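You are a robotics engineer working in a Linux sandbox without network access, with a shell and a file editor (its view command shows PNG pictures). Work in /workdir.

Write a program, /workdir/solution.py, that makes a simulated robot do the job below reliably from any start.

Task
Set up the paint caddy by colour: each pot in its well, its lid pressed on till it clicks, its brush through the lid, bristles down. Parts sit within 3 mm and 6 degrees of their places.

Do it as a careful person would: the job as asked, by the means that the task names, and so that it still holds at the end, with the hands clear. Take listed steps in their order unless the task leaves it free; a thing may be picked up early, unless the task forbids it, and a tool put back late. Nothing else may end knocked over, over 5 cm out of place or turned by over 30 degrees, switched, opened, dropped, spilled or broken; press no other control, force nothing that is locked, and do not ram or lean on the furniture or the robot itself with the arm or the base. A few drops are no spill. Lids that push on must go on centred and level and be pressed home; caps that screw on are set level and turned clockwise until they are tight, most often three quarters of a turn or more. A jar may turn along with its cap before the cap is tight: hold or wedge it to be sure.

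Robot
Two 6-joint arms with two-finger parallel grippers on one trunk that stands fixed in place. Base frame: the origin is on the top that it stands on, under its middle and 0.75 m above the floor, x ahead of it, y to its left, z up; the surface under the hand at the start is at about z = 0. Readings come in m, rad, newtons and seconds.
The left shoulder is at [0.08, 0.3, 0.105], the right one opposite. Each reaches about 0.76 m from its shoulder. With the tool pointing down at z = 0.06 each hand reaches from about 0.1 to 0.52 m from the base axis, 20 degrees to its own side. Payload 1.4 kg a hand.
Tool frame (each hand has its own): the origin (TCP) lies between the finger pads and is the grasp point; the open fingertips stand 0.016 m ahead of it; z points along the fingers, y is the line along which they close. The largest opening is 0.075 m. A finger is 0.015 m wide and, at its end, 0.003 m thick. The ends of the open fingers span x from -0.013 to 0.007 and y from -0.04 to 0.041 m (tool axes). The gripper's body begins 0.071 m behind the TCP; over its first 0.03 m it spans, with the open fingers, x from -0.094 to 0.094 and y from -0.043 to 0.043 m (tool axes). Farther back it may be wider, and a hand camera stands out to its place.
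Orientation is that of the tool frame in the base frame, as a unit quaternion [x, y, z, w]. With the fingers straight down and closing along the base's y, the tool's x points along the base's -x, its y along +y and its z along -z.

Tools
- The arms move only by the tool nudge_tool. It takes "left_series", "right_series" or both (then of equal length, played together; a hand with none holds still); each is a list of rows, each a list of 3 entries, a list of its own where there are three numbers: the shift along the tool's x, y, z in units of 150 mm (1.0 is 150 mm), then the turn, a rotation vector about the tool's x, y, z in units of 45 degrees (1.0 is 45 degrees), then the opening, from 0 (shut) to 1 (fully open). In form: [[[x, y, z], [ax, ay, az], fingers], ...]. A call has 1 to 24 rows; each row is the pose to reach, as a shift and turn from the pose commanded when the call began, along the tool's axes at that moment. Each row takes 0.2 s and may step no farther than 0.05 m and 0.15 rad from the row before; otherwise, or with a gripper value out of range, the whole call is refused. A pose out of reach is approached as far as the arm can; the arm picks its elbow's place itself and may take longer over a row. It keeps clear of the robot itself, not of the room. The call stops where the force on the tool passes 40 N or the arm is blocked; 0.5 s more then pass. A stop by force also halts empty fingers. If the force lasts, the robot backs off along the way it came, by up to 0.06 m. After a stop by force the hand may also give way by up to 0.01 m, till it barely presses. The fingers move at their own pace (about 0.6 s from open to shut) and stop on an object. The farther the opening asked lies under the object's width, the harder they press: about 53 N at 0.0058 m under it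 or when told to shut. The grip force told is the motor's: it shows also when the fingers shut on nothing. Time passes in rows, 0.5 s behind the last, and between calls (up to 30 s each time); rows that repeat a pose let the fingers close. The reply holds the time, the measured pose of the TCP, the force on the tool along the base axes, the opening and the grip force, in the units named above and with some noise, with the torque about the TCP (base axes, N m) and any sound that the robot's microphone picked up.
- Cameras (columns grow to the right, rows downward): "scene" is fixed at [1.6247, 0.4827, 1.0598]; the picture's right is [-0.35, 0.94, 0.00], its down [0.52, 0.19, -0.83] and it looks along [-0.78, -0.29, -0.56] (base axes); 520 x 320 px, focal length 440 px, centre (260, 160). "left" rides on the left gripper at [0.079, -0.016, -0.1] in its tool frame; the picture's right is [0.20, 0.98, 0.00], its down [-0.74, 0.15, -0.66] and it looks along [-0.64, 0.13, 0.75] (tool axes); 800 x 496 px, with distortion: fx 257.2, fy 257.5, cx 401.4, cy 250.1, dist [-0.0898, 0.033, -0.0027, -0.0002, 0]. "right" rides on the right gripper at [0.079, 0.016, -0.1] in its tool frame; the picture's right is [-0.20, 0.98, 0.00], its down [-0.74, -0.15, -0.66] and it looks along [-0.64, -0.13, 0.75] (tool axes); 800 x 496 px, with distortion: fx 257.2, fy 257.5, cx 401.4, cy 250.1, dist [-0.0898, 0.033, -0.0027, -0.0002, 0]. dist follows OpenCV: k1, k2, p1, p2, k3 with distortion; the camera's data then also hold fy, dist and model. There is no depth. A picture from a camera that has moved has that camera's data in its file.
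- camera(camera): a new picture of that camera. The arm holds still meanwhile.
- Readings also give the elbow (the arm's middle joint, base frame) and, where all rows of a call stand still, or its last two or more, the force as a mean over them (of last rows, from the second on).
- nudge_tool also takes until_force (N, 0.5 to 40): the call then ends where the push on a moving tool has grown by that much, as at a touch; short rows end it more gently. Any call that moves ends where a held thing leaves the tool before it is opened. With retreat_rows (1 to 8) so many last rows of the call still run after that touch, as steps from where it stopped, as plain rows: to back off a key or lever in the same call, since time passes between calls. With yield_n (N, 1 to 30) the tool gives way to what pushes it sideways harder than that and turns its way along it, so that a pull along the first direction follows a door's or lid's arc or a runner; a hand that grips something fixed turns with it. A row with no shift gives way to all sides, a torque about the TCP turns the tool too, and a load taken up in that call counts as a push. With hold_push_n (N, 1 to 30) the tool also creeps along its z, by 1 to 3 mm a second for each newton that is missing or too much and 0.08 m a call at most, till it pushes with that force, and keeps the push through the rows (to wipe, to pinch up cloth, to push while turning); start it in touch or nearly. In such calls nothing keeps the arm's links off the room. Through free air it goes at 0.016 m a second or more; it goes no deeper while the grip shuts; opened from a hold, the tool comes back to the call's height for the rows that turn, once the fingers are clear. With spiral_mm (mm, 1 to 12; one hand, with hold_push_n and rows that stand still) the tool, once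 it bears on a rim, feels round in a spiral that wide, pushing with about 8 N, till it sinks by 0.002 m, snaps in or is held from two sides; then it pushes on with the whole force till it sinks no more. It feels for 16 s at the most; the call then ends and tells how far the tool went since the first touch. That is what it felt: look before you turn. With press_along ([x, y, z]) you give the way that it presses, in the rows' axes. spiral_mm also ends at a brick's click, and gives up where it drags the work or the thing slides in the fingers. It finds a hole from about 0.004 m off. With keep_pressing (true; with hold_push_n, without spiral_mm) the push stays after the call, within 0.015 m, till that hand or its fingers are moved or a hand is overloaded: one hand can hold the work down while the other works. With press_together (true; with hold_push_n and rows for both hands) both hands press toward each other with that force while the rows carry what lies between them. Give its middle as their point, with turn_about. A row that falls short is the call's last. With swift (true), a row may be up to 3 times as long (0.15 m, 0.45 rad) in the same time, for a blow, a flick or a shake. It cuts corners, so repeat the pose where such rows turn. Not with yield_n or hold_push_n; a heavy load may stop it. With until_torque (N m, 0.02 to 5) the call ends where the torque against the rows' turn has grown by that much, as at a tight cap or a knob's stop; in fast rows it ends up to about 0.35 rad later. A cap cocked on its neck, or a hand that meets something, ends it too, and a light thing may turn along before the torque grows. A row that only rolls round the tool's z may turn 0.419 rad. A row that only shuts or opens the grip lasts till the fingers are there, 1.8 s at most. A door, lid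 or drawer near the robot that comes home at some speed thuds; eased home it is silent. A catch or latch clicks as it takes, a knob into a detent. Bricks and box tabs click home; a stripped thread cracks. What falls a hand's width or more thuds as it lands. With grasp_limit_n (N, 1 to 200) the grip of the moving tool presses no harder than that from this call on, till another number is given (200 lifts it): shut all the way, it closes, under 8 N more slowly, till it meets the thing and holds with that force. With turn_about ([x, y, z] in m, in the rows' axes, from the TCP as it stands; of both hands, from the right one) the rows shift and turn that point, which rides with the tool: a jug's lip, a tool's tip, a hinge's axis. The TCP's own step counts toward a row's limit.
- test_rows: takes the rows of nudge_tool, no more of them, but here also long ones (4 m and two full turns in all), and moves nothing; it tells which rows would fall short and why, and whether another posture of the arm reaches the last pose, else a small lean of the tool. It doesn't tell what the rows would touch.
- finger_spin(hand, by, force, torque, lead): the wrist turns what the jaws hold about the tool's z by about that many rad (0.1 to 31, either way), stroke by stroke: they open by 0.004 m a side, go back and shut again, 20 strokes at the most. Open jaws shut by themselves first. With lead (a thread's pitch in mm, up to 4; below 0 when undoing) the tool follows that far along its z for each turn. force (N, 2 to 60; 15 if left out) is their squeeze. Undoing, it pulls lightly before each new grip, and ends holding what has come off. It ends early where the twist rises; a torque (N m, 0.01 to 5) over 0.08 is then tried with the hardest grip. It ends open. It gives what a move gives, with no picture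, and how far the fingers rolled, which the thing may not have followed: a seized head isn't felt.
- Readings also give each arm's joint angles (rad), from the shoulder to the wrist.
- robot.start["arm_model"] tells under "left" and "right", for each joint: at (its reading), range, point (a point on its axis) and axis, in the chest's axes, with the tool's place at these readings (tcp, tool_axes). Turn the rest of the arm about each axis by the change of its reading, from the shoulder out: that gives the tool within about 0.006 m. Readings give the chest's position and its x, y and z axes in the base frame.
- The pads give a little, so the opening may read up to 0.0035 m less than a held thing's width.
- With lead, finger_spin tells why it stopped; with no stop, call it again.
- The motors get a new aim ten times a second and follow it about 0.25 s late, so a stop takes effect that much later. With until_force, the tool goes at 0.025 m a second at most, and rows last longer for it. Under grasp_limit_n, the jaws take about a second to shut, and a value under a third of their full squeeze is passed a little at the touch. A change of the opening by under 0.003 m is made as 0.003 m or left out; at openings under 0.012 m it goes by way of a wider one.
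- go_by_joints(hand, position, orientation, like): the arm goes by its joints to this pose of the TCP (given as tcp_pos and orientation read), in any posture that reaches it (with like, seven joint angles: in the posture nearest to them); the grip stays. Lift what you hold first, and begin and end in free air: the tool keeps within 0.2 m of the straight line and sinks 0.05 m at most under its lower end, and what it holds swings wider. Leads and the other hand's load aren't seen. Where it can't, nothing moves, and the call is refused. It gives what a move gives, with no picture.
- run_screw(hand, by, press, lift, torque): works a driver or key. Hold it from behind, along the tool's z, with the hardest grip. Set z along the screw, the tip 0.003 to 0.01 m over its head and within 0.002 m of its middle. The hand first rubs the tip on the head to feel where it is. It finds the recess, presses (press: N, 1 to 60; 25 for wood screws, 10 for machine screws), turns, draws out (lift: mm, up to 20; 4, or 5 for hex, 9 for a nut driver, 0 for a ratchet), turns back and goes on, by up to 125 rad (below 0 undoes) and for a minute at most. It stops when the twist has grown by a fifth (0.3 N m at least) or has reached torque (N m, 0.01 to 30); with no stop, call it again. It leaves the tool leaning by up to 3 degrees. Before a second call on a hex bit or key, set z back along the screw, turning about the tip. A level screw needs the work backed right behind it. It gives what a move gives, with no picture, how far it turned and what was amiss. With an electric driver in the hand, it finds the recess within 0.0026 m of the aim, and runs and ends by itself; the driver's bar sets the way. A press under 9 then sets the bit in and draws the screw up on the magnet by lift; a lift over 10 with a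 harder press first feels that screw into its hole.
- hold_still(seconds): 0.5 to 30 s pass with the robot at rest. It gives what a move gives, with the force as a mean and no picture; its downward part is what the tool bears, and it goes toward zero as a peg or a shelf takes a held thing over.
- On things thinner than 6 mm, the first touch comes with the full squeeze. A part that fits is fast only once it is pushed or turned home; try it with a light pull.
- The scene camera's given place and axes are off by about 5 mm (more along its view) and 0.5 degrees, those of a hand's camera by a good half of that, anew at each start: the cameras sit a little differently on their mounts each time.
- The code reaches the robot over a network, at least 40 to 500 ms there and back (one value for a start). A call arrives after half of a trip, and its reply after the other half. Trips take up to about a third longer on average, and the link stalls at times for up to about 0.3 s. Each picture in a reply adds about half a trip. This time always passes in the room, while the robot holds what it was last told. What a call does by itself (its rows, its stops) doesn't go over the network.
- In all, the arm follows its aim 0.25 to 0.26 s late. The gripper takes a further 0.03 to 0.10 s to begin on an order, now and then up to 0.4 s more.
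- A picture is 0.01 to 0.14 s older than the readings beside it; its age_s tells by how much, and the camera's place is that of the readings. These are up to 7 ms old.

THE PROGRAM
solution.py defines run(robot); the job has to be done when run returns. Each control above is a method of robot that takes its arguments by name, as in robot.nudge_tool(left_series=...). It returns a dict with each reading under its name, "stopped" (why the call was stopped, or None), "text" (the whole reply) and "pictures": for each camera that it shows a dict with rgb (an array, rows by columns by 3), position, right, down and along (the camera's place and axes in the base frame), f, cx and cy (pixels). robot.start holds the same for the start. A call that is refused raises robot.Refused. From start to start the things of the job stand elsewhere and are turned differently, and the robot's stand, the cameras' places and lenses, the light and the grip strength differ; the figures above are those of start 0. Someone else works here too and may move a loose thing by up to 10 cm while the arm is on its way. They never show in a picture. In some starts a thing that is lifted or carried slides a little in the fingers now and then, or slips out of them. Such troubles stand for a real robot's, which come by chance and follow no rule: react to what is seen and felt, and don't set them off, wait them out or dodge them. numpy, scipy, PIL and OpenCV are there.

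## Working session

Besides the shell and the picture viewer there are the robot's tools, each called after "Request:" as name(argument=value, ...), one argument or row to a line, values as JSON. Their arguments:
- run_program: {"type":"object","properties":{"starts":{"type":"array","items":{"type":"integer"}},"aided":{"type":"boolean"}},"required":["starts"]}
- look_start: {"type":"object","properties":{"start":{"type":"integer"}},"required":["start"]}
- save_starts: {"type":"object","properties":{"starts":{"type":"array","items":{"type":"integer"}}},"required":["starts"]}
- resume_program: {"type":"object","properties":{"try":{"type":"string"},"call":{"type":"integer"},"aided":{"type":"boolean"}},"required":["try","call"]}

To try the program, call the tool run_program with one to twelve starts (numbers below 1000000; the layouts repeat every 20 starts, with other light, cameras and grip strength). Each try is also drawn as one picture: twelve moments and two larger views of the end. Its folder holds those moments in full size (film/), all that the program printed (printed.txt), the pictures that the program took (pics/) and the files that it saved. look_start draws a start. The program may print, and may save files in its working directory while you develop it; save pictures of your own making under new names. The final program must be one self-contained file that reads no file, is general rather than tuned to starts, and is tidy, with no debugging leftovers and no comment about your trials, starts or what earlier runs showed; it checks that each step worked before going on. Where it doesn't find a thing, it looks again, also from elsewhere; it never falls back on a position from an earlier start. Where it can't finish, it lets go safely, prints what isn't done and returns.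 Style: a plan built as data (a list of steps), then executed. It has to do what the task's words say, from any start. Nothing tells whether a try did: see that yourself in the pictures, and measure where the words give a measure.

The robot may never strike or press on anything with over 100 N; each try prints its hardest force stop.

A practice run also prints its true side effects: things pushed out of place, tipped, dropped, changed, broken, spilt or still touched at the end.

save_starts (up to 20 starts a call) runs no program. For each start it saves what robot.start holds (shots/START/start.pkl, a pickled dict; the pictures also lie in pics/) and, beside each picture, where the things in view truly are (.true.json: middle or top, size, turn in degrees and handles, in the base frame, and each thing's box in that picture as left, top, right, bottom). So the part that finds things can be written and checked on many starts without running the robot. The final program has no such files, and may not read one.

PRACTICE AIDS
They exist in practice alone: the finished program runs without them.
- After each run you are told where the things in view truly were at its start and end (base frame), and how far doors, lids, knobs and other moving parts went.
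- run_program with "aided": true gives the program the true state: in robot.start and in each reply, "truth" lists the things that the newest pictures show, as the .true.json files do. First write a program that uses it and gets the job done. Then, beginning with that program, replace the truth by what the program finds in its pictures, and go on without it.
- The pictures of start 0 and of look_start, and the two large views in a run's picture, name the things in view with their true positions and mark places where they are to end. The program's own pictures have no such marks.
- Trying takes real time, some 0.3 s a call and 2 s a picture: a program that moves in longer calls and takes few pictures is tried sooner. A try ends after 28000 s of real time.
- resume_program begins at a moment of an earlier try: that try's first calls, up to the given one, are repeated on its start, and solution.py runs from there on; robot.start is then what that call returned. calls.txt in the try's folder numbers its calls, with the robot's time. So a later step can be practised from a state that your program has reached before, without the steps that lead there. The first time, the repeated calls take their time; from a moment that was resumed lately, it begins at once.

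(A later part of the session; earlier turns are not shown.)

Request:
run_program(
  starts=[30,35,22,24,27,41,46,58],
  aided=true,
)

```text
start 30: the program ran to its end; ended at 1403 s after 785 calls; force stops 0; side effects: none; picture: runs/014_start30/film.png
truly, at the start (base frame, m): non-spill pot middle [0.373, 0.315, 0.037], turned 0.0 degrees; stubby brush middle [0.25, -0.05, 0.084], turned 0.0 degrees; non-spill pot middle [0.209, 0.287, 0.037], turned -4.0 degrees; stubby brush middle [0.25, 0.1, 0.084], turned 0.0 degrees; non-spill pot middle [0.446, 0.333, 0.037], turned 147.0 degrees; stubby brush middle [0.25, 0.0, 0.084], turned 0.0 degrees; non-spill pot middle [0.373, 0.23, 0.037], turned 0.0 degrees; stubby brush middle [0.25, -0.1, 0.084], turned 0.0 degrees; non-spill pot middle [0.461, 0.23, 0.037], turned 0.0 degrees; stubby brush middle [0.25, 0.15, 0.084], turned 0.0 degrees; non-spill pot middle [0.285, 0.315, 0.037], turned 0.0 degrees; stubby brush middle [0.25, 0.05, 0.084], turned 0.0 degrees; funnel lid middle [0.373, -0.18, 0.017], turned 0.0 degrees; funnel lid middle [0.495, -0.29, 0.017], turned -107.0 degrees; funnel lid middle [0.224, -0.325, 0.017], turned 166.0 degrees; funnel lid middle [0.461, -0.18, 0.017], turned 0.0 degrees
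truly, at the end (base frame, m): non-spill pot middle [0.333, -0.147, 0.045], turned -91.0 degrees; stubby brush middle [0.25, -0.05, 0.084], turned 0.0 degrees; non-spill pot middle [0.433, 0.025, 0.045], turned -69.0 degrees; stubby brush middle [0.434, 0.025, 0.096], turned -44.0 degrees; non-spill pot middle [0.434, -0.063, 0.045], turned 94.0 degrees; stubby brush middle [0.434, -0.064, 0.096], turned -53.0 degrees; non-spill pot middle [0.426, -0.142, 0.045], turned -171.0 degrees; stubby brush middle [0.25, -0.1, 0.084], turned 0.0 degrees; non-spill pot middle [0.345, 0.024, 0.045], turned -60.0 degrees; stubby brush middle [0.346, 0.026, 0.096], turned -8.0 degrees; non-spill pot middle [0.346, -0.063, 0.045], turned -67.0 degrees; stubby brush middle [0.346, -0.064, 0.096], turned -23.0 degrees; funnel lid middle [0.373, -0.18, 0.017], turned 0.0 degrees; funnel lid middle [0.433, 0.025, 0.069], turned -68.0 degrees; funnel lid middle [0.434, -0.063, 0.069], turned -135.0 degrees; funnel lid middle [0.461, -0.18, 0.017], turned 0.0 degrees
 44.9]
red lid: things have moved
CHECKPOINT 768
[768 p156 1366s] TROUBLE None
[769 p156 1369s] choose red lid [410.2 107.2  41.8] ax[12.1 -0.7] left cost 14.2 tilt 40.0 yaw -15.0  [ 332.3 -154.9   60.7]
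[769 p156 1369s] go left 2 [[417.0, 120.0, 156.0], [408.0, 109.0, 104.0]]
[771 p157 1371s] sight left <105 s0.69 c0.23> off [ 8.8  4.7 -1.5 -0.2  1.8  0.8]
[771 p157 1371s] MOVED green lid [344.3 113.5  42. ] -> [330.1 112.6  47. ] ax[1.2 0.4]
[771 p157 1371s] pick red lid [410.3 109.9  42.5] ax[12.7 -1.3] change [11.5  9.6 -1.2  0.3  2.5  0.7] hand off [-2.3  0.4  7.5  0.1 -2.2 38. ]
[772 p157 1373s]    sink 27.1 [ 0.3 -1.5 29.1] [-3.1 -0.9  7.9] [0.3 0.1 1. ]
[773 p157 1374s]    turn [-0.4  0.2 24.6] [2.6 2.1 2.8] [ 0.1 -0.8  1.2]
[774 p157 1375s]    sink 19.7 [ 0.7  0.2 21.2] [ 1.7 -1.6  4.9] [0.2 0.4 0.9]
[775 p157 1376s]    sink 9.2 [-1.2  0.7  8.7] [ 1.9 -3.7  3.1] [ 1.5 -0.7  1. ]
[776 p157 1377s]    sink 0.0 [-0.3  0.  -2.4] [-3.2 -5.6 -2.2] [ 1.5 -2.   0.9]
[777 p157 1379s] gap 0.0
red lid: it isn't in the fingers
CHECKPOINT 777
[777 p157 1379s] TROUBLE None
[777 p157 1379s] gap 0.0
[779 p157 1382s] choose yellow brush [429.1 -70.1  21.5] ax[-7.5  1.1] right cost 6.8 tilt 35.0 yaw 30.0  [422.9 -68.6  21. ]
[779 p157 1382s] go left 2 [[407.0, 112.0, 101.0], [305.0, 414.0, 210.0]]
[780 p157 1387s] go right 2 [[307.0, -413.0, 207.0], [407.0, -71.0, 214.0]]
[782 p158 1392s] sight right <97 s0.92 c0.16> off [ 3.4  5.   3.7  0.3 -0.4 -0.9]
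[782 p158 1392s] check green pot [-0.3 -0.4 -0.1] ax[-0. -0.] <1 s0.05 c0.39>
[782 p158 1392s] check yellow brush [-0.5 -0.3 -0.1] ax[0.6 0. ] <61 s0.94 c0.84>
[782 p158 1392s] search red lid [440. 132.   9.] [0.9] -> [437.8 129.6   9.9] ax[-0. -0.] <31 s0.72 c0.61>
CHECKPOINT 782
[782 p158 1392s] go right 2 [[404.0, -72.0, 214.0], [298.0, -13.0, 203.0]]
[784 p159 1396s] sight right <199 s0.75 c0.40> off [10.4  8.   3.2  0.1 -0.3  0.5]
[784 p159 1396s] verify red pot [ 0.3  0.6 -0.1] ax[0. 0.] <1 s0.03 c0.75>
[784 p159 1396s] verify orange brush [ 0.8  0.  -0.1] ax[-1.1 -0.1] <57 s1.00 c0.75>
[784 p159 1396s] verify yellow brush [ 4.4 -1.1  0.3] ax[-5.3  0.6] <40 s0.95 c0.55>
[784 p159 1396s] verify blue brush [-1.2  0.4 -0. ] ax[1.2 0.4] <48 s1.00 c0.63>
[784 p159 1396s] verify purple brush [ 0.1 -0.8 -0. ] ax[-0.6  0.1] <56 s0.86 c0.84>
[784 p159 1396s] go right 2 [[298.0, -14.0, 204.0], [306.0, -415.0, 210.0]]
Not done: red pot, green pot, red lid, green lid, red brush, yellow brush, green brush.
real 2275 cpu 134

start 35: the program ran to its end; ended at 775 s after 589 calls; force stops 0; side effects: none; picture: runs/014_start35/film.png
truly, at the start (base frame, m): non-spill pot middle [0.373, 0.215, 0.037], turned 0.0 degrees; stubby brush middle [0.25, -0.15, 0.084], turned 0.0 degrees; non-spill pot middle [0.201, 0.094, 0.037], turned 168.0 degrees; stubby brush middle [0.25, 0.0, 0.084], turned 0.0 degrees; non-spill pot middle [0.484, 0.226, 0.037], turned -136.0 degrees; stubby brush middle [0.25, -0.1, 0.084], turned 0.0 degrees; non-spill pot middle [0.373, 0.146, 0.037], turned -75.0 degrees; non-spill pot middle [0.477, 0.116, 0.037], turned 139.0 degrees; stubby brush middle [0.25, 0.05, 0.084], turned 0.0 degrees; non-spill pot middle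 [0.246, 0.251, 0.037], turned 146.0 degrees; stubby brush middle [0.25, -0.05, 0.084], turned 0.0 degrees; funnel lid middle [0.373, -0.28, 0.017], turned 0.0 degrees; funnel lid middle [0.443, -0.452, 0.017], turned -135.0 degrees; funnel lid middle [0.287, -0.43, 0.017], turned -108.0 degrees; funnel lid middle [0.461, -0.28, 0.017], turned 0.0 degrees; funnel lid middle [0.21, -0.347, 0.017], turned -174.0 degrees
truly, at the end (base frame, m): non-spill pot middle [0.434, 0.014, 0.045], turned 15.0 degrees; stubby brush middle [0.434, 0.013, 0.096], turned 29.0 degrees; non-spill pot middle [0.434, -0.074, 0.045], turned 176.0 degrees; stubby brush middle [0.434, -0.075, 0.096], turned -52.0 degrees; non-spill pot middle [0.435, -0.163, 0.045], turned -157.0 degrees; stubby brush middle [0.434, -0.164, 0.096], turned -60.0 degrees; non-spill pot middle [0.346, 0.015, 0.045], turned -105.0 degrees; stubby brush middle [0.345, 0.014, 0.096], turned 24.0 degrees; non-spill pot middle [0.345, -0.075, 0.045], turned 99.0 degrees; stubby brush middle [0.345, -0.074, 0.096], turned -23.0 degrees; non-spill pot middle [0.346, -0.162, 0.045], turned 59.0 degrees; stubby brush middle [0.346, -0.163, 0.096], turned -30.0 degrees; funnel lid middle [0.434, 0.014, 0.069], turned 7.0 degrees; funnel lid middle [0.435, -0.163, 0.069], turned -62.0 degrees; funnel lid middle [0.346, 0.015, 0.069], turned 60.0 degrees; funnel lid middle [0.346, -0.162, 0.069], turned 68.0 degrees
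  21. ]
[578 p94 753s] go right 2 [[290.0, -133.0, 207.0], [435.0, -78.0, 215.0]]
[580 p95 757s] sight right <119 s0.99 c0.15> off [ 5.3 -8.9  2.6  0.1 -1.  -1.5]
[580 p95 757s] check orange brush [-0.   0.  -0.1] ax[ 0.2 -0.4] <59 s1.00 c0.77>
CHECKPOINT 580
[580 p95 757s] go right 2 [[435.0, -77.0, 215.0], [287.0, -138.0, 206.0]]
[582 p96 760s] sight right <395 s0.95 c0.52> off [ 0.5  1.1  2.1 -0.4 -0.1  0.8]
[582 p96 760s] verify red brush [-0.1  0.1  0. ] ax[ 0.2 -0.2] <3 s1.00 c0.04>
[582 p96 760s] verify orange brush [-6.8 -4.6  0.4] ax[8.4 4.3] <66 s0.94 c0.92>
[582 p96 760s] verify yellow brush [ 2.2 -0.1 -0.1] ax[-2.8 -0.9] <61 s1.00 c0.79>
[582 p96 760s] verify green brush [-0.3  0.6 -0. ] ax[-0.3 -0.2] <68 s1.00 c0.89>
[582 p96 760s] verify blue brush [5.6 4.5 0.7] ax[-6.7 -4.8] <30 s1.00 c0.39>
[582 p96 760s] verify purple brush [ 0.4 -0.4 -0. ] ax[-0.3 -0.2] <62 s1.00 c0.82>
[582 p96 760s] choose orange brush [420.2 -84.4  21.4] ax[8.4 4.3] right cost 6.1 tilt 40.0 yaw 30.0  [426.9 -79.8  21. ]
[582 p96 760s] go right 2 [[286.0, -138.0, 204.0], [434.0, -78.0, 215.0]]
[584 p97 764s] sight right <125 s0.98 c0.16> off [ 3.5 -9.4  2.5  0.4 -1.6 -1.2]
[584 p97 764s] check orange brush [ 0.   0.  -0.1] ax[ 0.2 -0.4] <59 s1.00 c0.77>
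CHECKPOINT 584
[584 p97 764s] choose blue brush [344.4 -74.4  21.7] ax[-6.7 -4.8] right cost 4.7 tilt 30.0 yaw 38.0  [338.8 -78.9  21. ]
[584 p97 764s] go right 2 [[432.0, -77.0, 215.0], [325.0, -88.0, 215.0]]
[586 p98 767s] sight right <289 s0.92 c0.39> off [ 5.1  2.   1.5 -0.1  0.5  0.2]
[586 p98 767s] check blue brush [-0.1  0.6 -0. ] ax[-0.2 -0.2] <63 s1.00 c0.82>
CHECKPOINT 586
[586 p98 767s] go right 2 [[324.0, -89.0, 212.0], [288.0, -138.0, 206.0]]
[588 p99 770s] sight right <386 s0.94 c0.51> off [ 1.2  2.1 -3.3  0.8 -1.8  0.4]
[588 p99 770s] verify red brush [-0.1  0.1  0. ] ax[ 0.1 -0.1] <1 s1.00 c0.01>
[588 p99 770s] verify orange brush [-19.9  -8.9   4.7] ax[23.9 10. ] <59 s1.00 c0.81>
[588 p99 770s] MOVED orange brush [427.1 -80.2  95.6] -> [407.1 -88.6  25.7] ax[23.9 10. ]
[588 p99 770s] verify yellow brush [ 2.1 -0.4 -0.1] ax[-2.7 -0.6] <58 s0.97 c0.79>
[588 p99 770s] verify green brush [-0.7  0.3 -0. ] ax[0.2 0.2] <69 s1.00 c0.90>
[588 p99 770s] verify blue brush [-0.2  0.2 -0.1] ax[-0.2 -0. ] <54 s1.00 c0.70>
[588 p99 770s] verify purple brush [ 0.2 -0.  -0. ] ax[-0.3 -0.4] <61 s0.97 c0.82>
[588 p99 770s] go right 2 [[290.0, -132.0, 204.0], [304.0, -416.0, 210.0]]
Not done: orange brush.
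real 1527 cpu 86

start 22: the program ran to its end; ended at 841 s after 566 calls; force stops 0; side effects: none; picture: runs/014_start22/film.png
truly, at the start (base frame, m): non-spill pot middle [0.396, 0.298, 0.037], turned 78.0 degrees; stubby brush middle [0.25, -0.05, 0.084], turned 0.0 degrees; non-spill pot middle [0.285, 0.23, 0.037], turned 0.0 degrees; stubby brush middle [0.25, 0.1, 0.084], turned 0.0 degrees; non-spill pot middle [0.436, 0.389, 0.037], turned -116.0 degrees; stubby brush middle [0.25, 0.0, 0.084], turned 0.0 degrees; non-spill pot middle [0.373, 0.23, 0.037], turned 0.0 degrees; stubby brush middle [0.25, -0.1, 0.084], turned 0.0 degrees; non-spill pot middle [0.469, 0.205, 0.037], turned -115.0 degrees; stubby brush middle [0.25, 0.15, 0.084], turned 0.0 degrees; non-spill pot middle [0.208, 0.312, 0.037], turned 63.0 degrees; stubby brush middle [0.25, 0.05, 0.084], turned 0.0 degrees; funnel lid middle [0.373, -0.18, 0.017], turned 0.0 degrees; funnel lid middle [0.461, -0.265, 0.017], turned 0.0 degrees; funnel lid middle [0.232, -0.274, 0.017], turned -106.0 degrees; funnel lid middle [0.476, -0.173, 0.017], turned -10.0 degrees
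truly, at the end (base frame, m): non-spill pot middle [0.435, 0.114, 0.045], turned 18.0 degrees; stubby brush middle [0.435, 0.114, 0.096], turned 38.0 degrees; non-spill pot middle [0.434, 0.025, 0.045], turned -23.0 degrees; stubby brush middle [0.434, 0.025, 0.096], turned -42.0 degrees; non-spill pot middle [0.435, -0.062, 0.045], turned -176.0 degrees; stubby brush middle [0.434, -0.063, 0.096], turned -52.0 degrees; non-spill pot middle [0.347, 0.115, 0.045], turned -37.0 degrees; stubby brush middle [0.347, 0.116, 0.096], turned 40.0 degrees; non-spill pot middle [0.347, 0.026, 0.045], turned -128.0 degrees; stubby brush middle [0.347, 0.026, 0.096], turned -7.0 degrees; non-spill pot middle [0.346, -0.062, 0.045], turned -41.0 degrees; stubby brush middle [0.345, -0.063, 0.096], turned 0.0 degrees; funnel lid middle [0.435, 0.114, 0.069], turned 0.0 degrees; funnel lid middle [0.434, 0.025, 0.069], turned 27.0 degrees; funnel lid middle [0.435, -0.062, 0.069], turned -53.0 degrees; funnel lid middle [0.347, 0.115, 0.069], turned 35.0 degrees
ush [-4.9 -3.7 93.1] ax[ 1.  -0.4] TRUE mid [342. 110. 191.] tilt 1 mine-true [-1.2  3.2 -2.2]
[546 p89 811s] sight left <346 s0.89 c0.49> off [-1.2 -1.9  5.3  1.8  2.1  0.2]
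[546 p89 811s] near green brush [-3.7 -2.1 77.3] ax[ 0.9 -0.4] TRUE mid [343. 112. 175.] tilt 0 mine-true [-0.2  4.6 -1.9]
[547 p89 813s]    turn [ 0.2  1.2 49.3] [1.4 5.7 2.7] [ 1.4 -2.   0.7]
[548 p89 814s]    sink 42.4 [ 0.5 -0.1 43. ] [1.3 3.1 0.5] [ 1.8 -1.   2.3]
[549 p89 815s]    sink 38.9 [ 0.2  0.5 38.2] [3.8 5.  1.4] [ 3.2 -2.2 -0.3]
[550 p89 816s]    sink 30.2 [-0.4  0.3 30.6] [3.1 2.6 1.1] [ 1.6 -0.5  1.8]
[551 p89 817s]    sink 22.6 [-0.7  0.2 22.9] [3.7 5.  1.4] [ 2.1 -1.1  1.2]
[552 p89 818s]    sink 14.9 [ 0.5 -0.5 14.6] [-2.7 -4.3  0.1] [ 1.  -1.2  0.9]
[553 p89 819s]    sink 6.6 [ 0.3 -0.8  5.9] [-2.7 -4.3  0.1] [ 1.5 -0.9  1.2]
[554 p89 820s]    sink 0.0 [0.4 0.2 0.5] [ 0.6 -4.6  3.6] [ 0.9  0.  -0.3]
[555 p90 820s] sight left <362 s0.84 c0.54> off [ 0.4 -0.9  1.4  0.7  0.8 -0.1]
[555 p90 820s] pause green brush [ 0.3  1.7 22.7] ax[-0.3  0. ] TRUE mid [346. 116. 121.] tilt 1 mine-true [-1.2  3.8 -2.7]
[556 p90 822s]    turn [ 2.1 -0.4 21.2] [-3.6 -7.1  4. ] [ 0.3 -1.   1. ]
[557 p90 823s]    turn [ 0.5  0.6 14.4] [-0.2 -1.5  4.5] [-0.4 -0.1  1.3]
[558 p90 824s]    sink 7.9 [-0.2  0.2  6.8] [ 1.4 -0.   0.6] [0.  0.6 0.8]
[559 p90 825s]    sink 0.0 [ 0.1  0.1 -0.3] [ 1.4 -0.   0.6] [ 1.1 -0.7  0.9]
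[559 p90 825s] left -0.3 green brush 
[559 p90 825s] gap 9.4
[562 p91 828s] sight left <344 s0.88 c0.49> off [-0.8  1.5  1.3  0.5  1.  -0.4]
[562 p91 828s] check green brush [ 0.3  0.9 -0.1] ax[0.1 0.2] <63 s1.00 c0.82>
[562 p91 828s] placed green brush True home True TRUE mid [347. 116.  96.] tilt 0 mine-true [-2.2  2.6 -0.4]
CHECKPOINT 562
[562 p91 828s] go left 2 [[338.0, 123.0, 217.0], [328.0, -44.0, 211.0]]
[564 p92 832s] sight left <372 s0.97 c0.48> off [-0.7  3.6  0.6  0.1 -1.1  0.4]
[564 p92 832s] verify red brush [-0.8 -0.6  0.1] ax[1.1 0.8] <64 s0.93 c0.90>
[564 p92 832s] verify orange brush [-0.4 -0.9 -0.1] ax[0.6 0.1] <63 s0.95 c0.87>
[564 p92 832s] verify yellow brush [ 1.8 -1.1 -0.1] ax[-2.4  0.4] <67 s1.00 c0.87>
[564 p92 832s] verify green brush [-1.2 -0.  -0. ] ax[0.7 0.9] <67 s1.00 c0.87>
[564 p92 832s] verify blue brush [-0.2 -0.6 -0. ] ax[0.6 0.2] <63 s1.00 c0.82>
[564 p92 832s] verify purple brush [ 0.4 -0.7 -0. ] ax[-0.7  0.1] <62 s1.00 c0.81>
[564 p92 832s] go left 2 [[328.0, -43.0, 214.0], [305.0, 414.0, 210.0]]
The caddy is set up.
real 1529 cpu 82

start 24: the program ran to its end; ended at 842 s after 583 calls; force stops 0; side effects: none; picture: runs/014_start24/film.png
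truly, at the start (base frame, m): non-spill pot middle [0.363, 0.388, 0.037], turned 173.0 degrees; stubby brush middle [0.25, -0.05, 0.084], turned 0.0 degrees; non-spill pot middle [0.289, 0.297, 0.037], turned -169.0 degrees; stubby brush middle [0.25, 0.1, 0.084], turned 0.0 degrees; non-spill pot middle [0.468, 0.383, 0.037], turned 116.0 degrees; stubby brush middle [0.25, 0.0, 0.084], turned 0.0 degrees; non-spill pot middle [0.373, 0.23, 0.037], turned 0.0 degrees; stubby brush middle [0.25, -0.1, 0.084], turned 0.0 degrees; non-spill pot middle [0.447, 0.214, 0.037], turned 155.0 degrees; non-spill pot middle [0.285, 0.414, 0.037], turned 48.0 degrees; stubby brush middle [0.25, 0.05, 0.084], turned 0.0 degrees; funnel lid middle [0.373, -0.18, 0.017], turned 0.0 degrees; funnel lid middle [0.461, -0.265, 0.017], turned 0.0 degrees; funnel lid middle [0.2, -0.279, 0.017], turned 146.0 degrees; funnel lid middle [0.461, -0.18, 0.017], turned 0.0 degrees; funnel lid middle [0.206, -0.176, 0.017], turned 132.0 degrees
truly, at the end (base frame, m): non-spill pot middle [0.434, 0.114, 0.045], turned 125.0 degrees; stubby brush middle [0.434, 0.113, 0.096], turned 30.0 degrees; non-spill pot middle [0.433, 0.025, 0.045], turned 153.0 degrees; stubby brush middle [0.434, 0.026, 0.096], turned -38.0 degrees; non-spill pot middle [0.433, -0.062, 0.045], turned 58.0 degrees; stubby brush middle [0.434, -0.063, 0.096], turned -52.0 degrees; non-spill pot middle [0.346, 0.114, 0.045], turned -39.0 degrees; stubby brush middle [0.346, 0.114, 0.096], turned 39.0 degrees; non-spill pot middle [0.346, 0.026, 0.045], turned 116.0 degrees; stubby brush middle [0.346, 0.025, 0.096], turned -8.0 degrees; non-spill pot middle [0.346, -0.063, 0.045], turned -49.0 degrees; stubby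 brush middle [0.345, -0.062, 0.096], turned 0.0 degrees; funnel lid middle [0.434, 0.114, 0.069], turned 23.0 degrees; funnel lid middle [0.433, 0.025, 0.069], turned 14.0 degrees; funnel lid middle [0.433, -0.062, 0.069], turned -160.0 degrees; funnel lid middle [0.346, 0.114, 0.069], turned 53.0 degrees
0.4 0.3] ax[-5.  -0.5] <30 s1.00 c0.39>
[574 p94 814s] verify yellow brush [ 2.5 -0.5 -0.1] ax[-3.3  0.3] <61 s1.00 c0.80>
[574 p94 814s] verify green brush [-0.2 -0.1 -0. ] ax[0.3 0.2] <67 s1.00 c0.87>
[574 p94 814s] verify blue brush [ 0.2 -0.5 -0. ] ax[-0.  -0.1] <64 s0.98 c0.84>
[574 p94 814s] verify purple brush [ 1.9 -0.2 -0.1] ax[-2.3  0.8] <65 s1.00 c0.84>
[574 p94 814s] choose orange brush [435.3   8.7  21.3] ax[-5.  -0.5] left cost 6.1 tilt 40.0 yaw -38.0  [431.1   8.3  21. ]
[574 p94 814s] go left 2 [[287.0, -29.0, 217.0], [419.0, 12.0, 214.0]]
[576 p95 819s] sight left <87 s0.99 c0.11> off [ 6.3  1.5 20.3  0.1  0.3 -0.4]
[576 p95 819s] check orange brush [ 1.2 -0.2 -0.1] ax[-1.3  0.9] <65 s1.00 c0.84>
CHECKPOINT 576
[576 p95 819s] go left 2 [[418.0, 12.0, 210.0], [287.0, -30.0, 216.0]]
[578 p96 822s] sight left <358 s0.90 c0.50> off [-1.1  8.6  0.7  0.2 -0.9  0.8]
[578 p96 822s] verify red brush [-0.4 -0.2 -0.2] ax[0.2 0.1] <66 s0.94 c0.91>
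[578 p96 822s] verify orange brush [11.3  1.1  1.4] ax[-13.5  -1.1] <27 s1.00 c0.36>
[578 p96 822s] verify yellow brush [ 2.5 -0.2 -0. ] ax[-3.3  0.1] <51 s0.98 c0.68>
[578 p96 822s] verify green brush [-0.1  0.  -0. ] ax[0.2 0.1] <61 s0.91 c0.87>
[578 p96 822s] verify blue brush [ 0.1 -0.4 -0. ] ax[ 0.  -0.2] <62 s0.97 c0.84>
[578 p96 822s] verify purple brush [ 2.  -0.4 -0.1] ax[-2.4  0.9] <64 s1.00 c0.84>
[578 p96 822s] choose orange brush [442.3   9.4  22.4] ax[-13.5  -1.1] left cost 6.8 tilt 40.0 yaw -82.0  [431.1   8.3  21. ]
[578 p96 822s] go left 2 [[288.0, -29.0, 216.0], [411.0, 13.0, 213.0]]
[580 p97 829s] sight left <119 s0.87 c0.17> off [-8.2  2.2  0.4  2.7  0.1 -2.5]
[580 p97 829s] check orange brush [ 0.1 -0.4 -0.1] ax[0.1 0.6] <65 s1.00 c0.84>
CHECKPOINT 580
[580 p97 829s] go left 2 [[410.0, 14.0, 210.0], [287.0, -30.0, 216.0]]
[582 p98 835s] sight left <356 s0.90 c0.49> off [-1.6  7.8  0.9 -0.1 -0.2  0.7]
[582 p98 835s] verify red brush [-0.9 -1.2 -0.3] ax[0.8 0.9] <70 s0.99 c0.92>
[582 p98 835s] verify orange brush [3.2 0.1 0.2] ax[-3.6 -0.2] <29 s1.00 c0.38>
[582 p98 835s] verify yellow brush [ 2.1 -0.8 -0.1] ax[-2.9  0.4] <66 s0.99 c0.88>
[582 p98 835s] verify green brush [-0.2 -0.1 -0. ] ax[0.3 0.3] <67 s1.00 c0.87>
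[582 p98 835s] verify blue brush [ 0.2 -0.4 -0. ] ax[-0.1 -0.2] <62 s0.97 c0.84>
[582 p98 835s] verify purple brush [ 1.9 -0.2 -0.1] ax[-2.3  0.7] <63 s0.98 c0.84>
[582 p98 835s] go left 2 [[288.0, -30.0, 217.0], [305.0, 414.0, 210.0]]
Not done: orange brush.
real 1583 cpu 92

start 27: the program ran to its end; ended at 928 s after 562 calls; force stops 0; side effects: none; picture: runs/014_start27/film.png
truly, at the start (base frame, m): non-spill pot middle [0.424, 0.314, 0.037], turned -75.0 degrees; stubby brush middle [0.25, -0.15, 0.084], turned 0.0 degrees; non-spill pot middle [0.267, 0.183, 0.037], turned 23.0 degrees; stubby brush middle [0.25, 0.0, 0.084], turned 0.0 degrees; non-spill pot middle [0.441, 0.203, 0.037], turned 14.0 degrees; stubby brush middle [0.25, -0.1, 0.084], turned 0.0 degrees; non-spill pot middle [0.373, 0.13, 0.037], turned 0.0 degrees; non-spill pot middle [0.461, 0.13, 0.037], turned 0.0 degrees; stubby brush middle [0.25, 0.05, 0.084], turned 0.0 degrees; non-spill pot middle [0.301, 0.289, 0.037], turned -70.0 degrees; stubby brush middle [0.25, -0.05, 0.084], turned 0.0 degrees; funnel lid middle [0.373, -0.28, 0.017], turned 0.0 degrees; funnel lid middle [0.461, -0.365, 0.017], turned 0.0 degrees; funnel lid middle [0.183, -0.32, 0.017], turned -161.0 degrees; funnel lid middle [0.461, -0.28, 0.017], turned 0.0 degrees; funnel lid middle [0.285, -0.28, 0.017], turned 0.0 degrees
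truly, at the end (base frame, m): non-spill pot middle [0.435, 0.014, 0.045], turned -112.0 degrees; stubby brush middle [0.435, 0.015, 0.096], turned 32.0 degrees; non-spill pot middle [0.434, -0.074, 0.045], turned 7.0 degrees; stubby brush middle [0.433, -0.075, 0.096], turned -51.0 degrees; non-spill pot middle [0.434, -0.163, 0.045], turned -24.0 degrees; stubby brush middle [0.434, -0.163, 0.096], turned -53.0 degrees; non-spill pot middle [0.347, 0.014, 0.045], turned -23.0 degrees; stubby brush middle [0.348, 0.014, 0.096], turned 15.0 degrees; non-spill pot middle [0.346, -0.074, 0.045], turned -43.0 degrees; stubby brush middle [0.346, -0.075, 0.096], turned -23.0 degrees; non-spill pot middle [0.346, -0.163, 0.045], turned -146.0 degrees; stubby brush middle [0.345, -0.164, 0.096], turned -28.0 degrees; funnel lid middle [0.435, 0.014, 0.069], turned 29.0 degrees; funnel lid middle [0.434, -0.074, 0.069], turned 60.0 degrees; funnel lid middle [0.434, -0.163, 0.069], turned -78.0 degrees; funnel lid middle [0.347, 0.014, 0.069], turned 61.0 degrees
 swell -0.10 slip [-3.2  0.1  2.3  0.6 -0.2  0.6]
[542 p88 897s] hover green brush [-5.8 -4.6 96.6] ax[1.2 0. ] TRUE mid [343.  11. 193.] tilt 1 mine-true [-1.5  4.8 -0.8]
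[544 p89 900s] sight right <182 s0.97 c0.23> off [ 3.3 -0.5  4.  -0.1  0.1  0.5]
[544 p89 900s] near green brush [-2.9 -1.2 75.3] ax[1.7 0.6] TRUE mid [347.  15. 172.] tilt 2 mine-true [-2.2  5.  -0.7]
[545 p89 902s]    turn [ 0.7  1.3 46.9] [ 5.5 -2.5 -4.1] [3.8 2.4 3.2]
[546 p89 903s]    sink 41.1 [-0.8 -0.6 41.2] [ 0.5 -0.5  1. ] [2.  1.1 1.3]
[547 p89 904s]    sink 37.9 [ 0.1  0.1 37.9] [ 0.5 -0.5  1. ] [0.5 0.6 1.2]
[548 p89 905s]    sink 29.9 [-0.4 -0.2 29.2] [-2.   0.5  0.6] [2.  1.6 1.2]
[549 p89 906s]    sink 21.2 [-0.4  0.2 22.2] [ 0.5 -0.5  1. ] [1.5 2.  1.2]
[550 p89 908s]    sink 14.2 [ 0.2 -0.4 13.5] [ 0.5 -0.5  1. ] [2.7 3.4 1.9]
[551 p89 909s]    sink 5.5 [-0.   0.4  5.9] [ 0.1 -1.3  3.5] [1.6 1.9 1.5]
[552 p89 910s]    sink 0.0 [ 1.  -0.3 -0.4] [ 0.5 -0.5  1. ] [2.4 2.1 1.2]
[553 p90 910s] sight right <217 s0.96 c0.28> off [ 7.4 -2.2  0.6  0.2 -0.1 -0.1]
[553 p90 910s] pause green brush [ 0.6  0.1 21.7] ax[-0.1  0.3] TRUE mid [348.  15. 118.] tilt 0 mine-true [-1.6  5.4 -0.3]
[554 p90 912s]    sink 12.0 [-0.7 -0.4 11.4] [-6.3  0.6  4.9] [2.  1.9 1. ]
[555 p90 914s]    sink 6.2 [0.4 0.1 7.5] [-4.2 -2.7  2.7] [1.6 2.  0.7]
[556 p90 915s]    sink 0.0 [-0.3  0.8 -0.5] [-3.  -2.1  5.1] [1.7 1.2 1.4]
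[556 p90 915s] left -0.5 green brush 
[556 p90 915s] gap 9.4
[559 p91 918s] sight right <168 s0.93 c0.22> off [ 0.2  2.3  2.3 -0.3  0.1 -0.1]
[559 p91 918s] check green brush [-0.6 -0.4 -0. ] ax[1.  0.3] <61 s1.00 c0.79>
[559 p91 918s] placed green brush True home True TRUE mid [348.  14.  96.] tilt 0 mine-true [-1.5  6.3 -0.4]
CHECKPOINT 559
[559 p91 918s] go right 2 [[341.0, 16.0, 221.0], [289.0, -122.0, 214.0]]
[561 p92 922s] sight right <380 s0.94 c0.50> off [ 4.7  2.1 -2.7  0.1 -1.  -0.3]
[561 p92 922s] verify red brush [-0.1 -0.1  0. ] ax[-0.1  0.5] <15 s1.00 c0.19>
[561 p92 922s] verify orange brush [-0.8 -0.4 -0.1] ax[ 1. -0.] <62 s0.98 c0.82>
[561 p92 922s] verify yellow brush [ 1.9  0.  -0.1] ax[-2.4 -0.3] <60 s1.00 c0.79>
[561 p92 922s] verify green brush [-0.2 -0.7  0. ] ax[0.8 0.5] <69 s1.00 c0.90>
[561 p92 922s] verify blue brush [ 0.4 -0.1 -0.1] ax[-0.2 -0.5] <67 s1.00 c0.87>
[561 p92 922s] verify purple brush [2.5 0.2 0. ] ax[-2.9 -0.9] <53 s0.84 c0.82>
[561 p92 922s] go right 2 [[295.0, -119.0, 215.0], [304.0, -415.0, 209.0]]
The caddy is set up.
real 1611 cpu 73

start 41: the program ran to its end; ended at 770 s after 562 calls; force stops 0; side effects: none; picture: runs/014_start41/film.png
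truly, at the start (base frame, m): non-spill pot middle [0.373, 0.215, 0.037], turned 0.0 degrees; stubby brush middle [0.25, -0.15, 0.084], turned 0.0 degrees; non-spill pot middle [0.285, 0.13, 0.037], turned 0.0 degrees; stubby brush middle [0.25, 0.0, 0.084], turned 0.0 degrees; non-spill pot middle [0.46, 0.225, 0.037], turned -23.0 degrees; stubby brush middle [0.25, -0.1, 0.084], turned 0.0 degrees; non-spill pot middle [0.351, 0.125, 0.037], turned 94.0 degrees; stubby brush middle [0.25, -0.2, 0.084], turned 0.0 degrees; non-spill pot middle [0.494, 0.12, 0.037], turned -132.0 degrees; stubby brush middle [0.25, 0.05, 0.084], turned 0.0 degrees; non-spill pot middle [0.294, 0.237, 0.037], turned 161.0 degrees; stubby brush middle [0.25, -0.05, 0.084], turned 0.0 degrees; funnel lid middle [0.36, -0.259, 0.017], turned 2.0 degrees; funnel lid middle [0.512, -0.436, 0.016], turned -91.0 degrees; funnel lid middle [0.253, -0.439, 0.017], turned -28.0 degrees; funnel lid middle [0.461, -0.28, 0.017], turned 0.0 degrees
truly, at the end (base frame, m): non-spill pot middle [0.434, 0.013, 0.045], turned -22.0 degrees; stubby brush middle [0.435, 0.013, 0.096], turned 29.0 degrees; non-spill pot middle [0.434, -0.075, 0.045], turned -7.0 degrees; stubby brush middle [0.434, -0.075, 0.096], turned -52.0 degrees; non-spill pot middle [0.434, -0.163, 0.045], turned -46.0 degrees; stubby brush middle [0.434, -0.164, 0.096], turned -61.0 degrees; non-spill pot middle [0.346, 0.014, 0.045], turned 79.0 degrees; stubby brush middle [0.347, 0.014, 0.096], turned 26.0 degrees; non-spill pot middle [0.347, -0.075, 0.045], turned -176.0 degrees; stubby brush middle [0.346, -0.076, 0.096], turned -23.0 degrees; non-spill pot middle [0.346, -0.163, 0.045], turned 101.0 degrees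; stubby brush middle [0.346, -0.164, 0.096], turned -27.0 degrees; funnel lid middle [0.434, 0.013, 0.069], turned -14.0 degrees; funnel lid middle [0.434, -0.075, 0.069], turned -61.0 degrees; funnel lid middle [0.434, -0.163, 0.069], turned 33.0 degrees; funnel lid middle [0.346, 0.014, 0.069], turned 68.0 degrees
ght right <170 s0.93 c0.23> off [ 9.   3.2  4.7  0.1 -0.5 -0.1]
[555 p92 754s] check green brush [-1.4 -0.2 -0.1] ax[1.4 0.6] <63 s1.00 c0.82>
[555 p92 754s] placed green brush True home True TRUE mid [347.  14.  96.] tilt 0 mine-true [ 0.2 -3.3 -0.4]
CHECKPOINT 555
[555 p92 754s] go right 2 [[342.0, 5.0, 223.0], [292.0, -136.0, 209.0]]
[557 p93 757s] sight right <381 s0.94 c0.50> off [ 3.8  3.3 -2.   1.  -2.4  0.3]
[557 p93 757s] verify red brush [14.6 12.6  4.1] ax[-17.8 -15.3] <10 s1.00 c0.14>
[557 p93 757s] verify orange brush [-16.9  -7.    2.9] ax[20.1  7.8] <61 s1.00 c0.81>
[557 p93 757s] MOVED orange brush [433.8 -80.3  95.6] -> [416.7 -86.4  23.9] ax[20.1  7.8]
[557 p93 757s] verify yellow brush [ 2.2  0.  -0.1] ax[-2.8 -0.7] <60 s1.00 c0.79>
[557 p93 757s] verify green brush [-0.6 -0.5  0. ] ax[0.8 0.8] <69 s1.00 c0.90>
[557 p93 757s] verify blue brush [ 0.4 -0.3 -0.1] ax[ 0.  -0.5] <62 s1.00 c0.81>
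[557 p93 757s] verify purple brush [-0.  -0.6 -0. ] ax[ 0.2 -0.5] <63 s1.00 c0.82>
[557 p93 757s] choose orange brush [416.7 -86.4  23.9] ax[20.1  7.8] left cost inf tilt 5.0 yaw -180.0  [433.7 -79.4  21. ]
[557 p93 757s] go right 2 [[295.0, -131.0, 211.0], [292.0, -136.0, 209.0]]
[559 p94 761s] sight right <386 s0.97 c0.49> off [ 4.6  4.  -1.3  0.9 -2.2  0.1]
[559 p94 761s] verify red brush [15.8 13.1  4.7] ax[-19.2 -16.1] <11 s1.00 c0.15>
[559 p94 761s] verify yellow brush [ 2.1 -0.4 -0.1] ax[-2.7 -0.4] <60 s1.00 c0.79>
[559 p94 761s] verify green brush [-0.7 -0.5  0. ] ax[0.8 0.8] <69 s1.00 c0.90>
[559 p94 761s] verify blue brush [ 0.6 -0.6 -0.1] ax[-0.1 -0.3] <56 s1.00 c0.73>
[559 p94 761s] verify purple brush [-0.1 -0.5 -0. ] ax[ 0.2 -0.5] <58 s0.92 c0.82>
[559 p94 761s] choose orange brush [416.7 -86.4  23.9] ax[20.1  7.8] left cost inf tilt 5.0 yaw -180.0  [433.7 -79.4  21. ]
[559 p94 761s] go right 2 [[294.0, -132.0, 211.0], [292.0, -135.0, 209.0]]
[561 p95 765s] sight right <396 s0.98 c0.50> off [ 3.5  4.1 -1.6  0.6 -2.   0.4]
[561 p95 765s] verify red brush [15.3 13.3  4.6] ax[-18.7 -16.1] <11 s1.00 c0.15>
[561 p95 765s] verify yellow brush [ 2.2 -0.1 -0.1] ax[-2.8 -0.5] <60 s1.00 c0.79>
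[561 p95 765s] verify green brush [-0.7 -0.3  0. ] ax[0.7 0.7] <69 s1.00 c0.90>
[561 p95 765s] verify blue brush [ 0.9 -0.5 -0. ] ax[-0.3 -0.4] <57 s1.00 c0.74>
[561 p95 765s] verify purple brush [ 1.8 -0.3 -0. ] ax[-2.1 -0.7] <54 s0.86 c0.82>
[561 p95 765s] go right 2 [[293.0, -133.0, 210.0], [305.0, -416.0, 210.0]]
Not done: orange brush.
real 1454 cpu 81

start 46: the program ran to its end; ended at 967 s after 584 calls; force stops 0; side effects: none; picture: runs/014_start46/film.png
truly, at the start (base frame, m): non-spill pot middle [0.361, 0.212, 0.037], turned 101.0 degrees; non-spill pot middle [0.313, 0.106, 0.037], turned -81.0 degrees; stubby brush middle [0.25, 0.0, 0.084], turned 0.0 degrees; non-spill pot middle [0.517, 0.226, 0.034], turned -153.0 degrees; non-spill pot middle [0.389, 0.131, 0.037], turned 63.0 degrees; stubby brush middle [0.25, -0.2, 0.084], turned 0.0 degrees; non-spill pot middle [0.494, 0.135, 0.037], turned 115.0 degrees; stubby brush middle [0.25, 0.05, 0.084], turned 0.0 degrees; non-spill pot middle [0.23, 0.244, 0.037], turned -156.0 degrees; stubby brush middle [0.25, -0.05, 0.084], turned 0.0 degrees; funnel lid middle [0.373, -0.28, 0.017], turned 0.0 degrees; funnel lid middle [0.503, -0.433, 0.017], turned 56.0 degrees; funnel lid middle [0.253, -0.351, 0.017], turned 117.0 degrees; funnel lid middle [0.461, -0.28, 0.017], turned 0.0 degrees; funnel lid middle [0.269, -0.262, 0.017], turned 88.0 degrees; funnel lid middle [0.415, -0.358, 0.017], turned 111.0 degrees
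truly, at the end (base frame, m): non-spill pot middle [0.434, 0.015, 0.045], turned 78.0 degrees; stubby brush middle [0.433, 0.015, 0.096], turned 32.0 degrees; non-spill pot middle [0.434, -0.074, 0.045], turned -81.0 degrees; stubby brush middle [0.434, -0.075, 0.096], turned -50.0 degrees; non-spill pot middle [0.434, -0.163, 0.045], turned 157.0 degrees; stubby brush middle [0.434, -0.164, 0.096], turned -60.0 degrees; non-spill pot middle [0.346, 0.014, 0.045], turned 32.0 degrees; stubby brush middle [0.346, 0.013, 0.096], turned 25.0 degrees; non-spill pot middle [0.345, -0.075, 0.045], turned 76.0 degrees; stubby brush middle [0.344, -0.075, 0.096], turned -23.0 degrees; non-spill pot middle [0.345, -0.162, 0.045], turned 113.0 degrees; stubby brush middle [0.345, -0.163, 0.096], turned -29.0 degrees; funnel lid middle [0.434, 0.015, 0.069], turned 37.0 degrees; funnel lid middle [0.434, -0.074, 0.069], turned 101.0 degrees; funnel lid middle [0.434, -0.163, 0.069], turned 147.0 degrees; funnel lid middle [0.346, 0.014, 0.069], turned 68.0 degrees
] sight right <181 s0.96 c0.23> off [ 5.9 -0.9  5.4 -0.2 -0.1  0.1]
[577 p93 950s] check green brush [-0.2  0.1 -0.1] ax[ 0.5 -0.1] <61 s1.00 c0.79>
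[577 p93 950s] placed green brush True home True TRUE mid [346.  13.  96.] tilt 0 mine-true [ 8.9  0.2 -0.4]
CHECKPOINT 577
[577 p93 950s] go right 2 [[349.0, 9.0, 221.0], [297.0, -126.0, 217.0]]
[579 p94 953s] sight right <392 s0.98 c0.50> off [ 3.1  3.2 -1.8  0.4 -1.2 -0.2]
[579 p94 953s] verify red brush [ 0.1 -0.2  0. ] ax[-0.5  0.8] <11 s1.00 c0.14>
[579 p94 953s] verify orange brush [-15.9  -6.9   3.5] ax[19.8  7.8] <53 s1.00 c0.73>
[579 p94 953s] MOVED orange brush [443.  -75.7  95.6] -> [426.8 -81.9  24.5] ax[19.8  7.8]
[579 p94 953s] verify yellow brush [2.5 0.1 0. ] ax[-3. -1.] <59 s1.00 c0.78>
[579 p94 953s] verify green brush [ 0.   0.2 -0. ] ax[ 0.  -0.2] <69 s1.00 c0.90>
[579 p94 953s] verify blue brush [ 0.4  0.6 -0.1] ax[-0.7 -0.6] <65 s1.00 c0.84>
[579 p94 953s] verify purple brush [ 1.8  0.  -0. ] ax[-2.4 -0.8] <57 s0.90 c0.82>
[579 p94 953s] choose orange brush [426.8 -81.9  24.5] ax[19.8  7.8] left cost inf tilt 5.0 yaw -180.0  [442.8 -75.   21. ]
[579 p94 953s] go right 2 [[302.0, -124.0, 217.0], [297.0, -126.0, 217.0]]
[581 p95 957s] sight right <386 s0.96 c0.50> off [ 3.3  2.8 -1.7  0.3 -1.  -0.2]
[581 p95 957s] verify red brush [ 0.2 -0.4  0. ] ax[-0.7  1. ] <10 s1.00 c0.13>
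[581 p95 957s] verify yellow brush [2.7 0.1 0.1] ax[-3.1 -0.9] <59 s1.00 c0.78>
[581 p95 957s] verify green brush [-0.1  0.3 -0. ] ax[ 0.  -0.2] <69 s1.00 c0.90>
[581 p95 957s] verify blue brush [ 0.5  0.8 -0.1] ax[-0.8 -0.7] <65 s1.00 c0.84>
[581 p95 957s] verify purple brush [ 2.1  0.1 -0. ] ax[-2.6 -0.8] <58 s0.92 c0.82>
[581 p95 957s] choose orange brush [426.8 -81.9  24.5] ax[19.8  7.8] left cost inf tilt 5.0 yaw -180.0  [442.8 -75.   21. ]
[581 p95 957s] go right 2 [[302.0, -124.0, 217.0], [297.0, -126.0, 217.0]]
[583 p96 961s] sight right <387 s0.97 c0.49> off [ 2.9  2.2 -0.2  0.  -0.9 -0.1]
[583 p96 961s] verify red brush [16.3 12.7  4.8] ax[-20.1 -15.2] <12 s0.92 c0.17>
[583 p96 961s] verify yellow brush [ 2.4 -0.2 -0.1] ax[-3.1 -0.8] <58 s0.97 c0.79>
[583 p96 961s] verify green brush [-0.1  0.3 -0. ] ax[ 0.  -0.2] <69 s1.00 c0.90>
[583 p96 961s] verify blue brush [ 0.4  0.9 -0.1] ax[-0.8 -0.7] <65 s1.00 c0.84>
[583 p96 961s] verify purple brush [ 0.  -0.4 -0. ] ax[ 0.1 -0.4] <61 s1.00 c0.79>
[583 p96 961s] go right 2 [[301.0, -125.0, 217.0], [305.0, -415.0, 210.0]]
Not done: orange brush.
real 1658 cpu 80

start 58: the program ran to its end; ended at 821 s after 605 calls; force stops 0; side effects: none; picture: runs/014_start58/film.png
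truly, at the start (base frame, m): non-spill pot middle [0.242, -0.188, 0.037], turned -62.0 degrees; stubby brush middle [0.4, 0.2, 0.084], turned -180.0 degrees; non-spill pot middle [0.371, -0.06, 0.037], turned 30.0 degrees; stubby brush middle [0.4, 0.05, 0.084], turned 180.0 degrees; non-spill pot middle [0.125, -0.157, 0.033], turned -134.0 degrees; stubby brush middle [0.4, 0.15, 0.084], turned 180.0 degrees; non-spill pot middle [0.277, -0.08, 0.037], turned -180.0 degrees; stubby brush middle [0.4, 0.25, 0.084], turned 180.0 degrees; non-spill pot middle [0.189, -0.08, 0.037], turned -180.0 degrees; stubby brush middle [0.4, 0.0, 0.084], turned -180.0 degrees; non-spill pot middle [0.316, -0.174, 0.037], turned 179.0 degrees; stubby brush middle [0.4, 0.1, 0.084], turned -180.0 degrees; funnel lid middle [0.277, 0.33, 0.017], turned -180.0 degrees; funnel lid middle [0.189, 0.415, 0.017], turned -180.0 degrees; funnel lid middle [0.347, 0.353, 0.017], turned 89.0 degrees; funnel lid middle [0.189, 0.33, 0.017], turned -180.0 degrees
truly, at the end (base frame, m): non-spill pot middle [0.216, 0.036, 0.045], turned -25.0 degrees; stubby brush middle [0.216, 0.035, 0.096], turned 150.0 degrees; non-spill pot middle [0.217, 0.124, 0.045], turned 53.0 degrees; stubby brush middle [0.216, 0.124, 0.096], turned 156.0 degrees; non-spill pot middle [0.216, 0.212, 0.045], turned 158.0 degrees; stubby brush middle [0.217, 0.213, 0.096], turned 164.0 degrees; non-spill pot middle [0.304, 0.036, 0.045], turned -175.0 degrees; stubby brush middle [0.305, 0.036, 0.096], turned 178.0 degrees; non-spill pot middle [0.305, 0.125, 0.045], turned -145.0 degrees; stubby brush middle [0.306, 0.125, 0.096], turned -142.0 degrees; non-spill pot middle [0.305, 0.213, 0.045], turned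 -174.0 degrees; stubby brush middle [0.304, 0.213, 0.096], turned 164.0 degrees; funnel lid middle [0.216, 0.036, 0.069], turned 89.0 degrees; funnel lid middle [0.217, 0.124, 0.069], turned 45.0 degrees; funnel lid middle [0.216, 0.212, 0.069], turned 6.0 degrees; funnel lid middle [0.304, 0.036, 0.069], turned 74.0 degrees
ht left <368 s0.97 c0.47> off [-5.   3.4  0.6  1.1  0.4  0.2]
[585 p98 795s] near yellow brush [-4.1  2.8 80.2] ax[ 0.7 -0.5] TRUE mid [215. 214. 175.] tilt 1 mine-true [-15.8   3.8   1. ]
[586 p98 797s]    turn [ 1.7  0.1 52.5] [ 2.1 -4.4 -1.2] [0.5 0.7 0.3]
[587 p98 798s]    sink 44.2 [ 0.7  0.2 44. ] [ 4.1  1.1 -3.5] [0.8 0.8 0.7]
[588 p98 799s]    sink 39.5 [ 0.  -0.2 39.2] [ 2.2 -0.5 -5.7] [ 1.   1.7 -0.3]
[589 p98 800s]    sink 31.2 [-0.5  0.7 31.2] [ 7.3  4.5 -2.9] [1.7 0.2 2. ]
[590 p98 800s]    sink 23.2 [-0.2 -0.4 23.1] [ 6.2  4.3 -7.6] [0.7 0.4 1.9]
[591 p98 801s]    sink 15.1 [ 0.1  0.3 15.5] [ 7.1  2.  -5.1] [-0.1 -0.6  1.1]
[592 p98 802s]    sink 7.5 [ 0.1 -0.3  7.5] [ 8.9  6.  -6.8] [0.2 0.6 1.5]
[593 p98 803s]    sink 0.0 [ 0.8 -0.9  0.7] [ 5.3  0.4 -7.3] [1.2 0.5 1.3]
[594 p99 803s] sight left <394 s0.96 c0.51> off [ 0.5  3.8 -1.7 -0.1 -0.1  0.5]
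[594 p99 803s] pause yellow brush [ 0.3  0.3 21.9] ax[ 0.1 -0.2] TRUE mid [218. 212. 117.] tilt 1 mine-true [-16.    2.8   1.1]
[595 p99 804s]    sink 12.0 [ 0.3  0.1 12.3] [ 3.8  2.9 -6.4] [ 0.1 -0.3  1.4]
[596 p99 805s]    turn [ 0.8 -0.7  6. ] [-0.4 -2.1 -2.6] [0.2 0.8 0.7]
[597 p99 806s]    sink 3.3 [-0.7  0.5  3.2] [-0.5 -2.  -2.6] [-0.1  0.1  0.9]
[598 p99 807s]    sink 1.8 [ 1.  -0.3  1.9] [-2.1 -6.2 -1. ] [-0.5  0.3  1.6]
[599 p99 808s]    sink 0.0 [ 0.4 -0.4  0.5] [-3.6 -5.7 -3.3] [ 0.5 -0.1  0.9]
[599 p99 808s] left 0.5 yellow brush 
[599 p99 808s] gap 9.5
[602 p100 811s] sight left <358 s0.95 c0.47> off [-1.6  7.5 -2.1  0.3 -0.1  0.2]
[602 p100 811s] check yellow brush [-0.3  0.7 -0. ] ax[ 0.5 -0.2] <58 s0.95 c0.79>
[602 p100 811s] placed yellow brush True home True TRUE mid [217. 213.  96.] tilt 0 mine-true [-15.4   2.1  -0.4]
CHECKPOINT 602
[602 p100 811s] go left 2 [[200.0, 216.0, 219.0], [172.0, 164.0, 206.0]]
[604 p101 814s] sight left <369 s0.97 c0.47> off [-2.   5.4 -0.2  0.7 -0.5  1.2]
[604 p101 814s] verify red brush [-0.9 -0.2  0. ] ax[ 0.6 -0.5] <66 s1.00 c0.87>
[604 p101 814s] verify orange brush [-0.4  0.1 -0.1] ax[ 0.3 -0.3] <65 s1.00 c0.84>
[604 p101 814s] verify yellow brush [-0.1 -1.3 -0. ] ax[0.6 0.7] <64 s0.98 c0.84>
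[604 p101 814s] verify green brush [ 0.8 -1.2 -0.1] ax[-1.3  1. ] <63 s0.91 c0.90>
[604 p101 814s] verify blue brush [ 0.2 -0.2 -0. ] ax[-0.3  0.1] <55 s1.00 c0.71>
[604 p101 814s] verify purple brush [2.4 0.5 0.4] ax[-2.3 -0.3] <48 s1.00 c0.62>
[604 p101 814s] go left 2 [[173.0, 163.0, 205.0], [306.0, 414.0, 211.0]]
The caddy is set up.
real 1525 cpu 89
```

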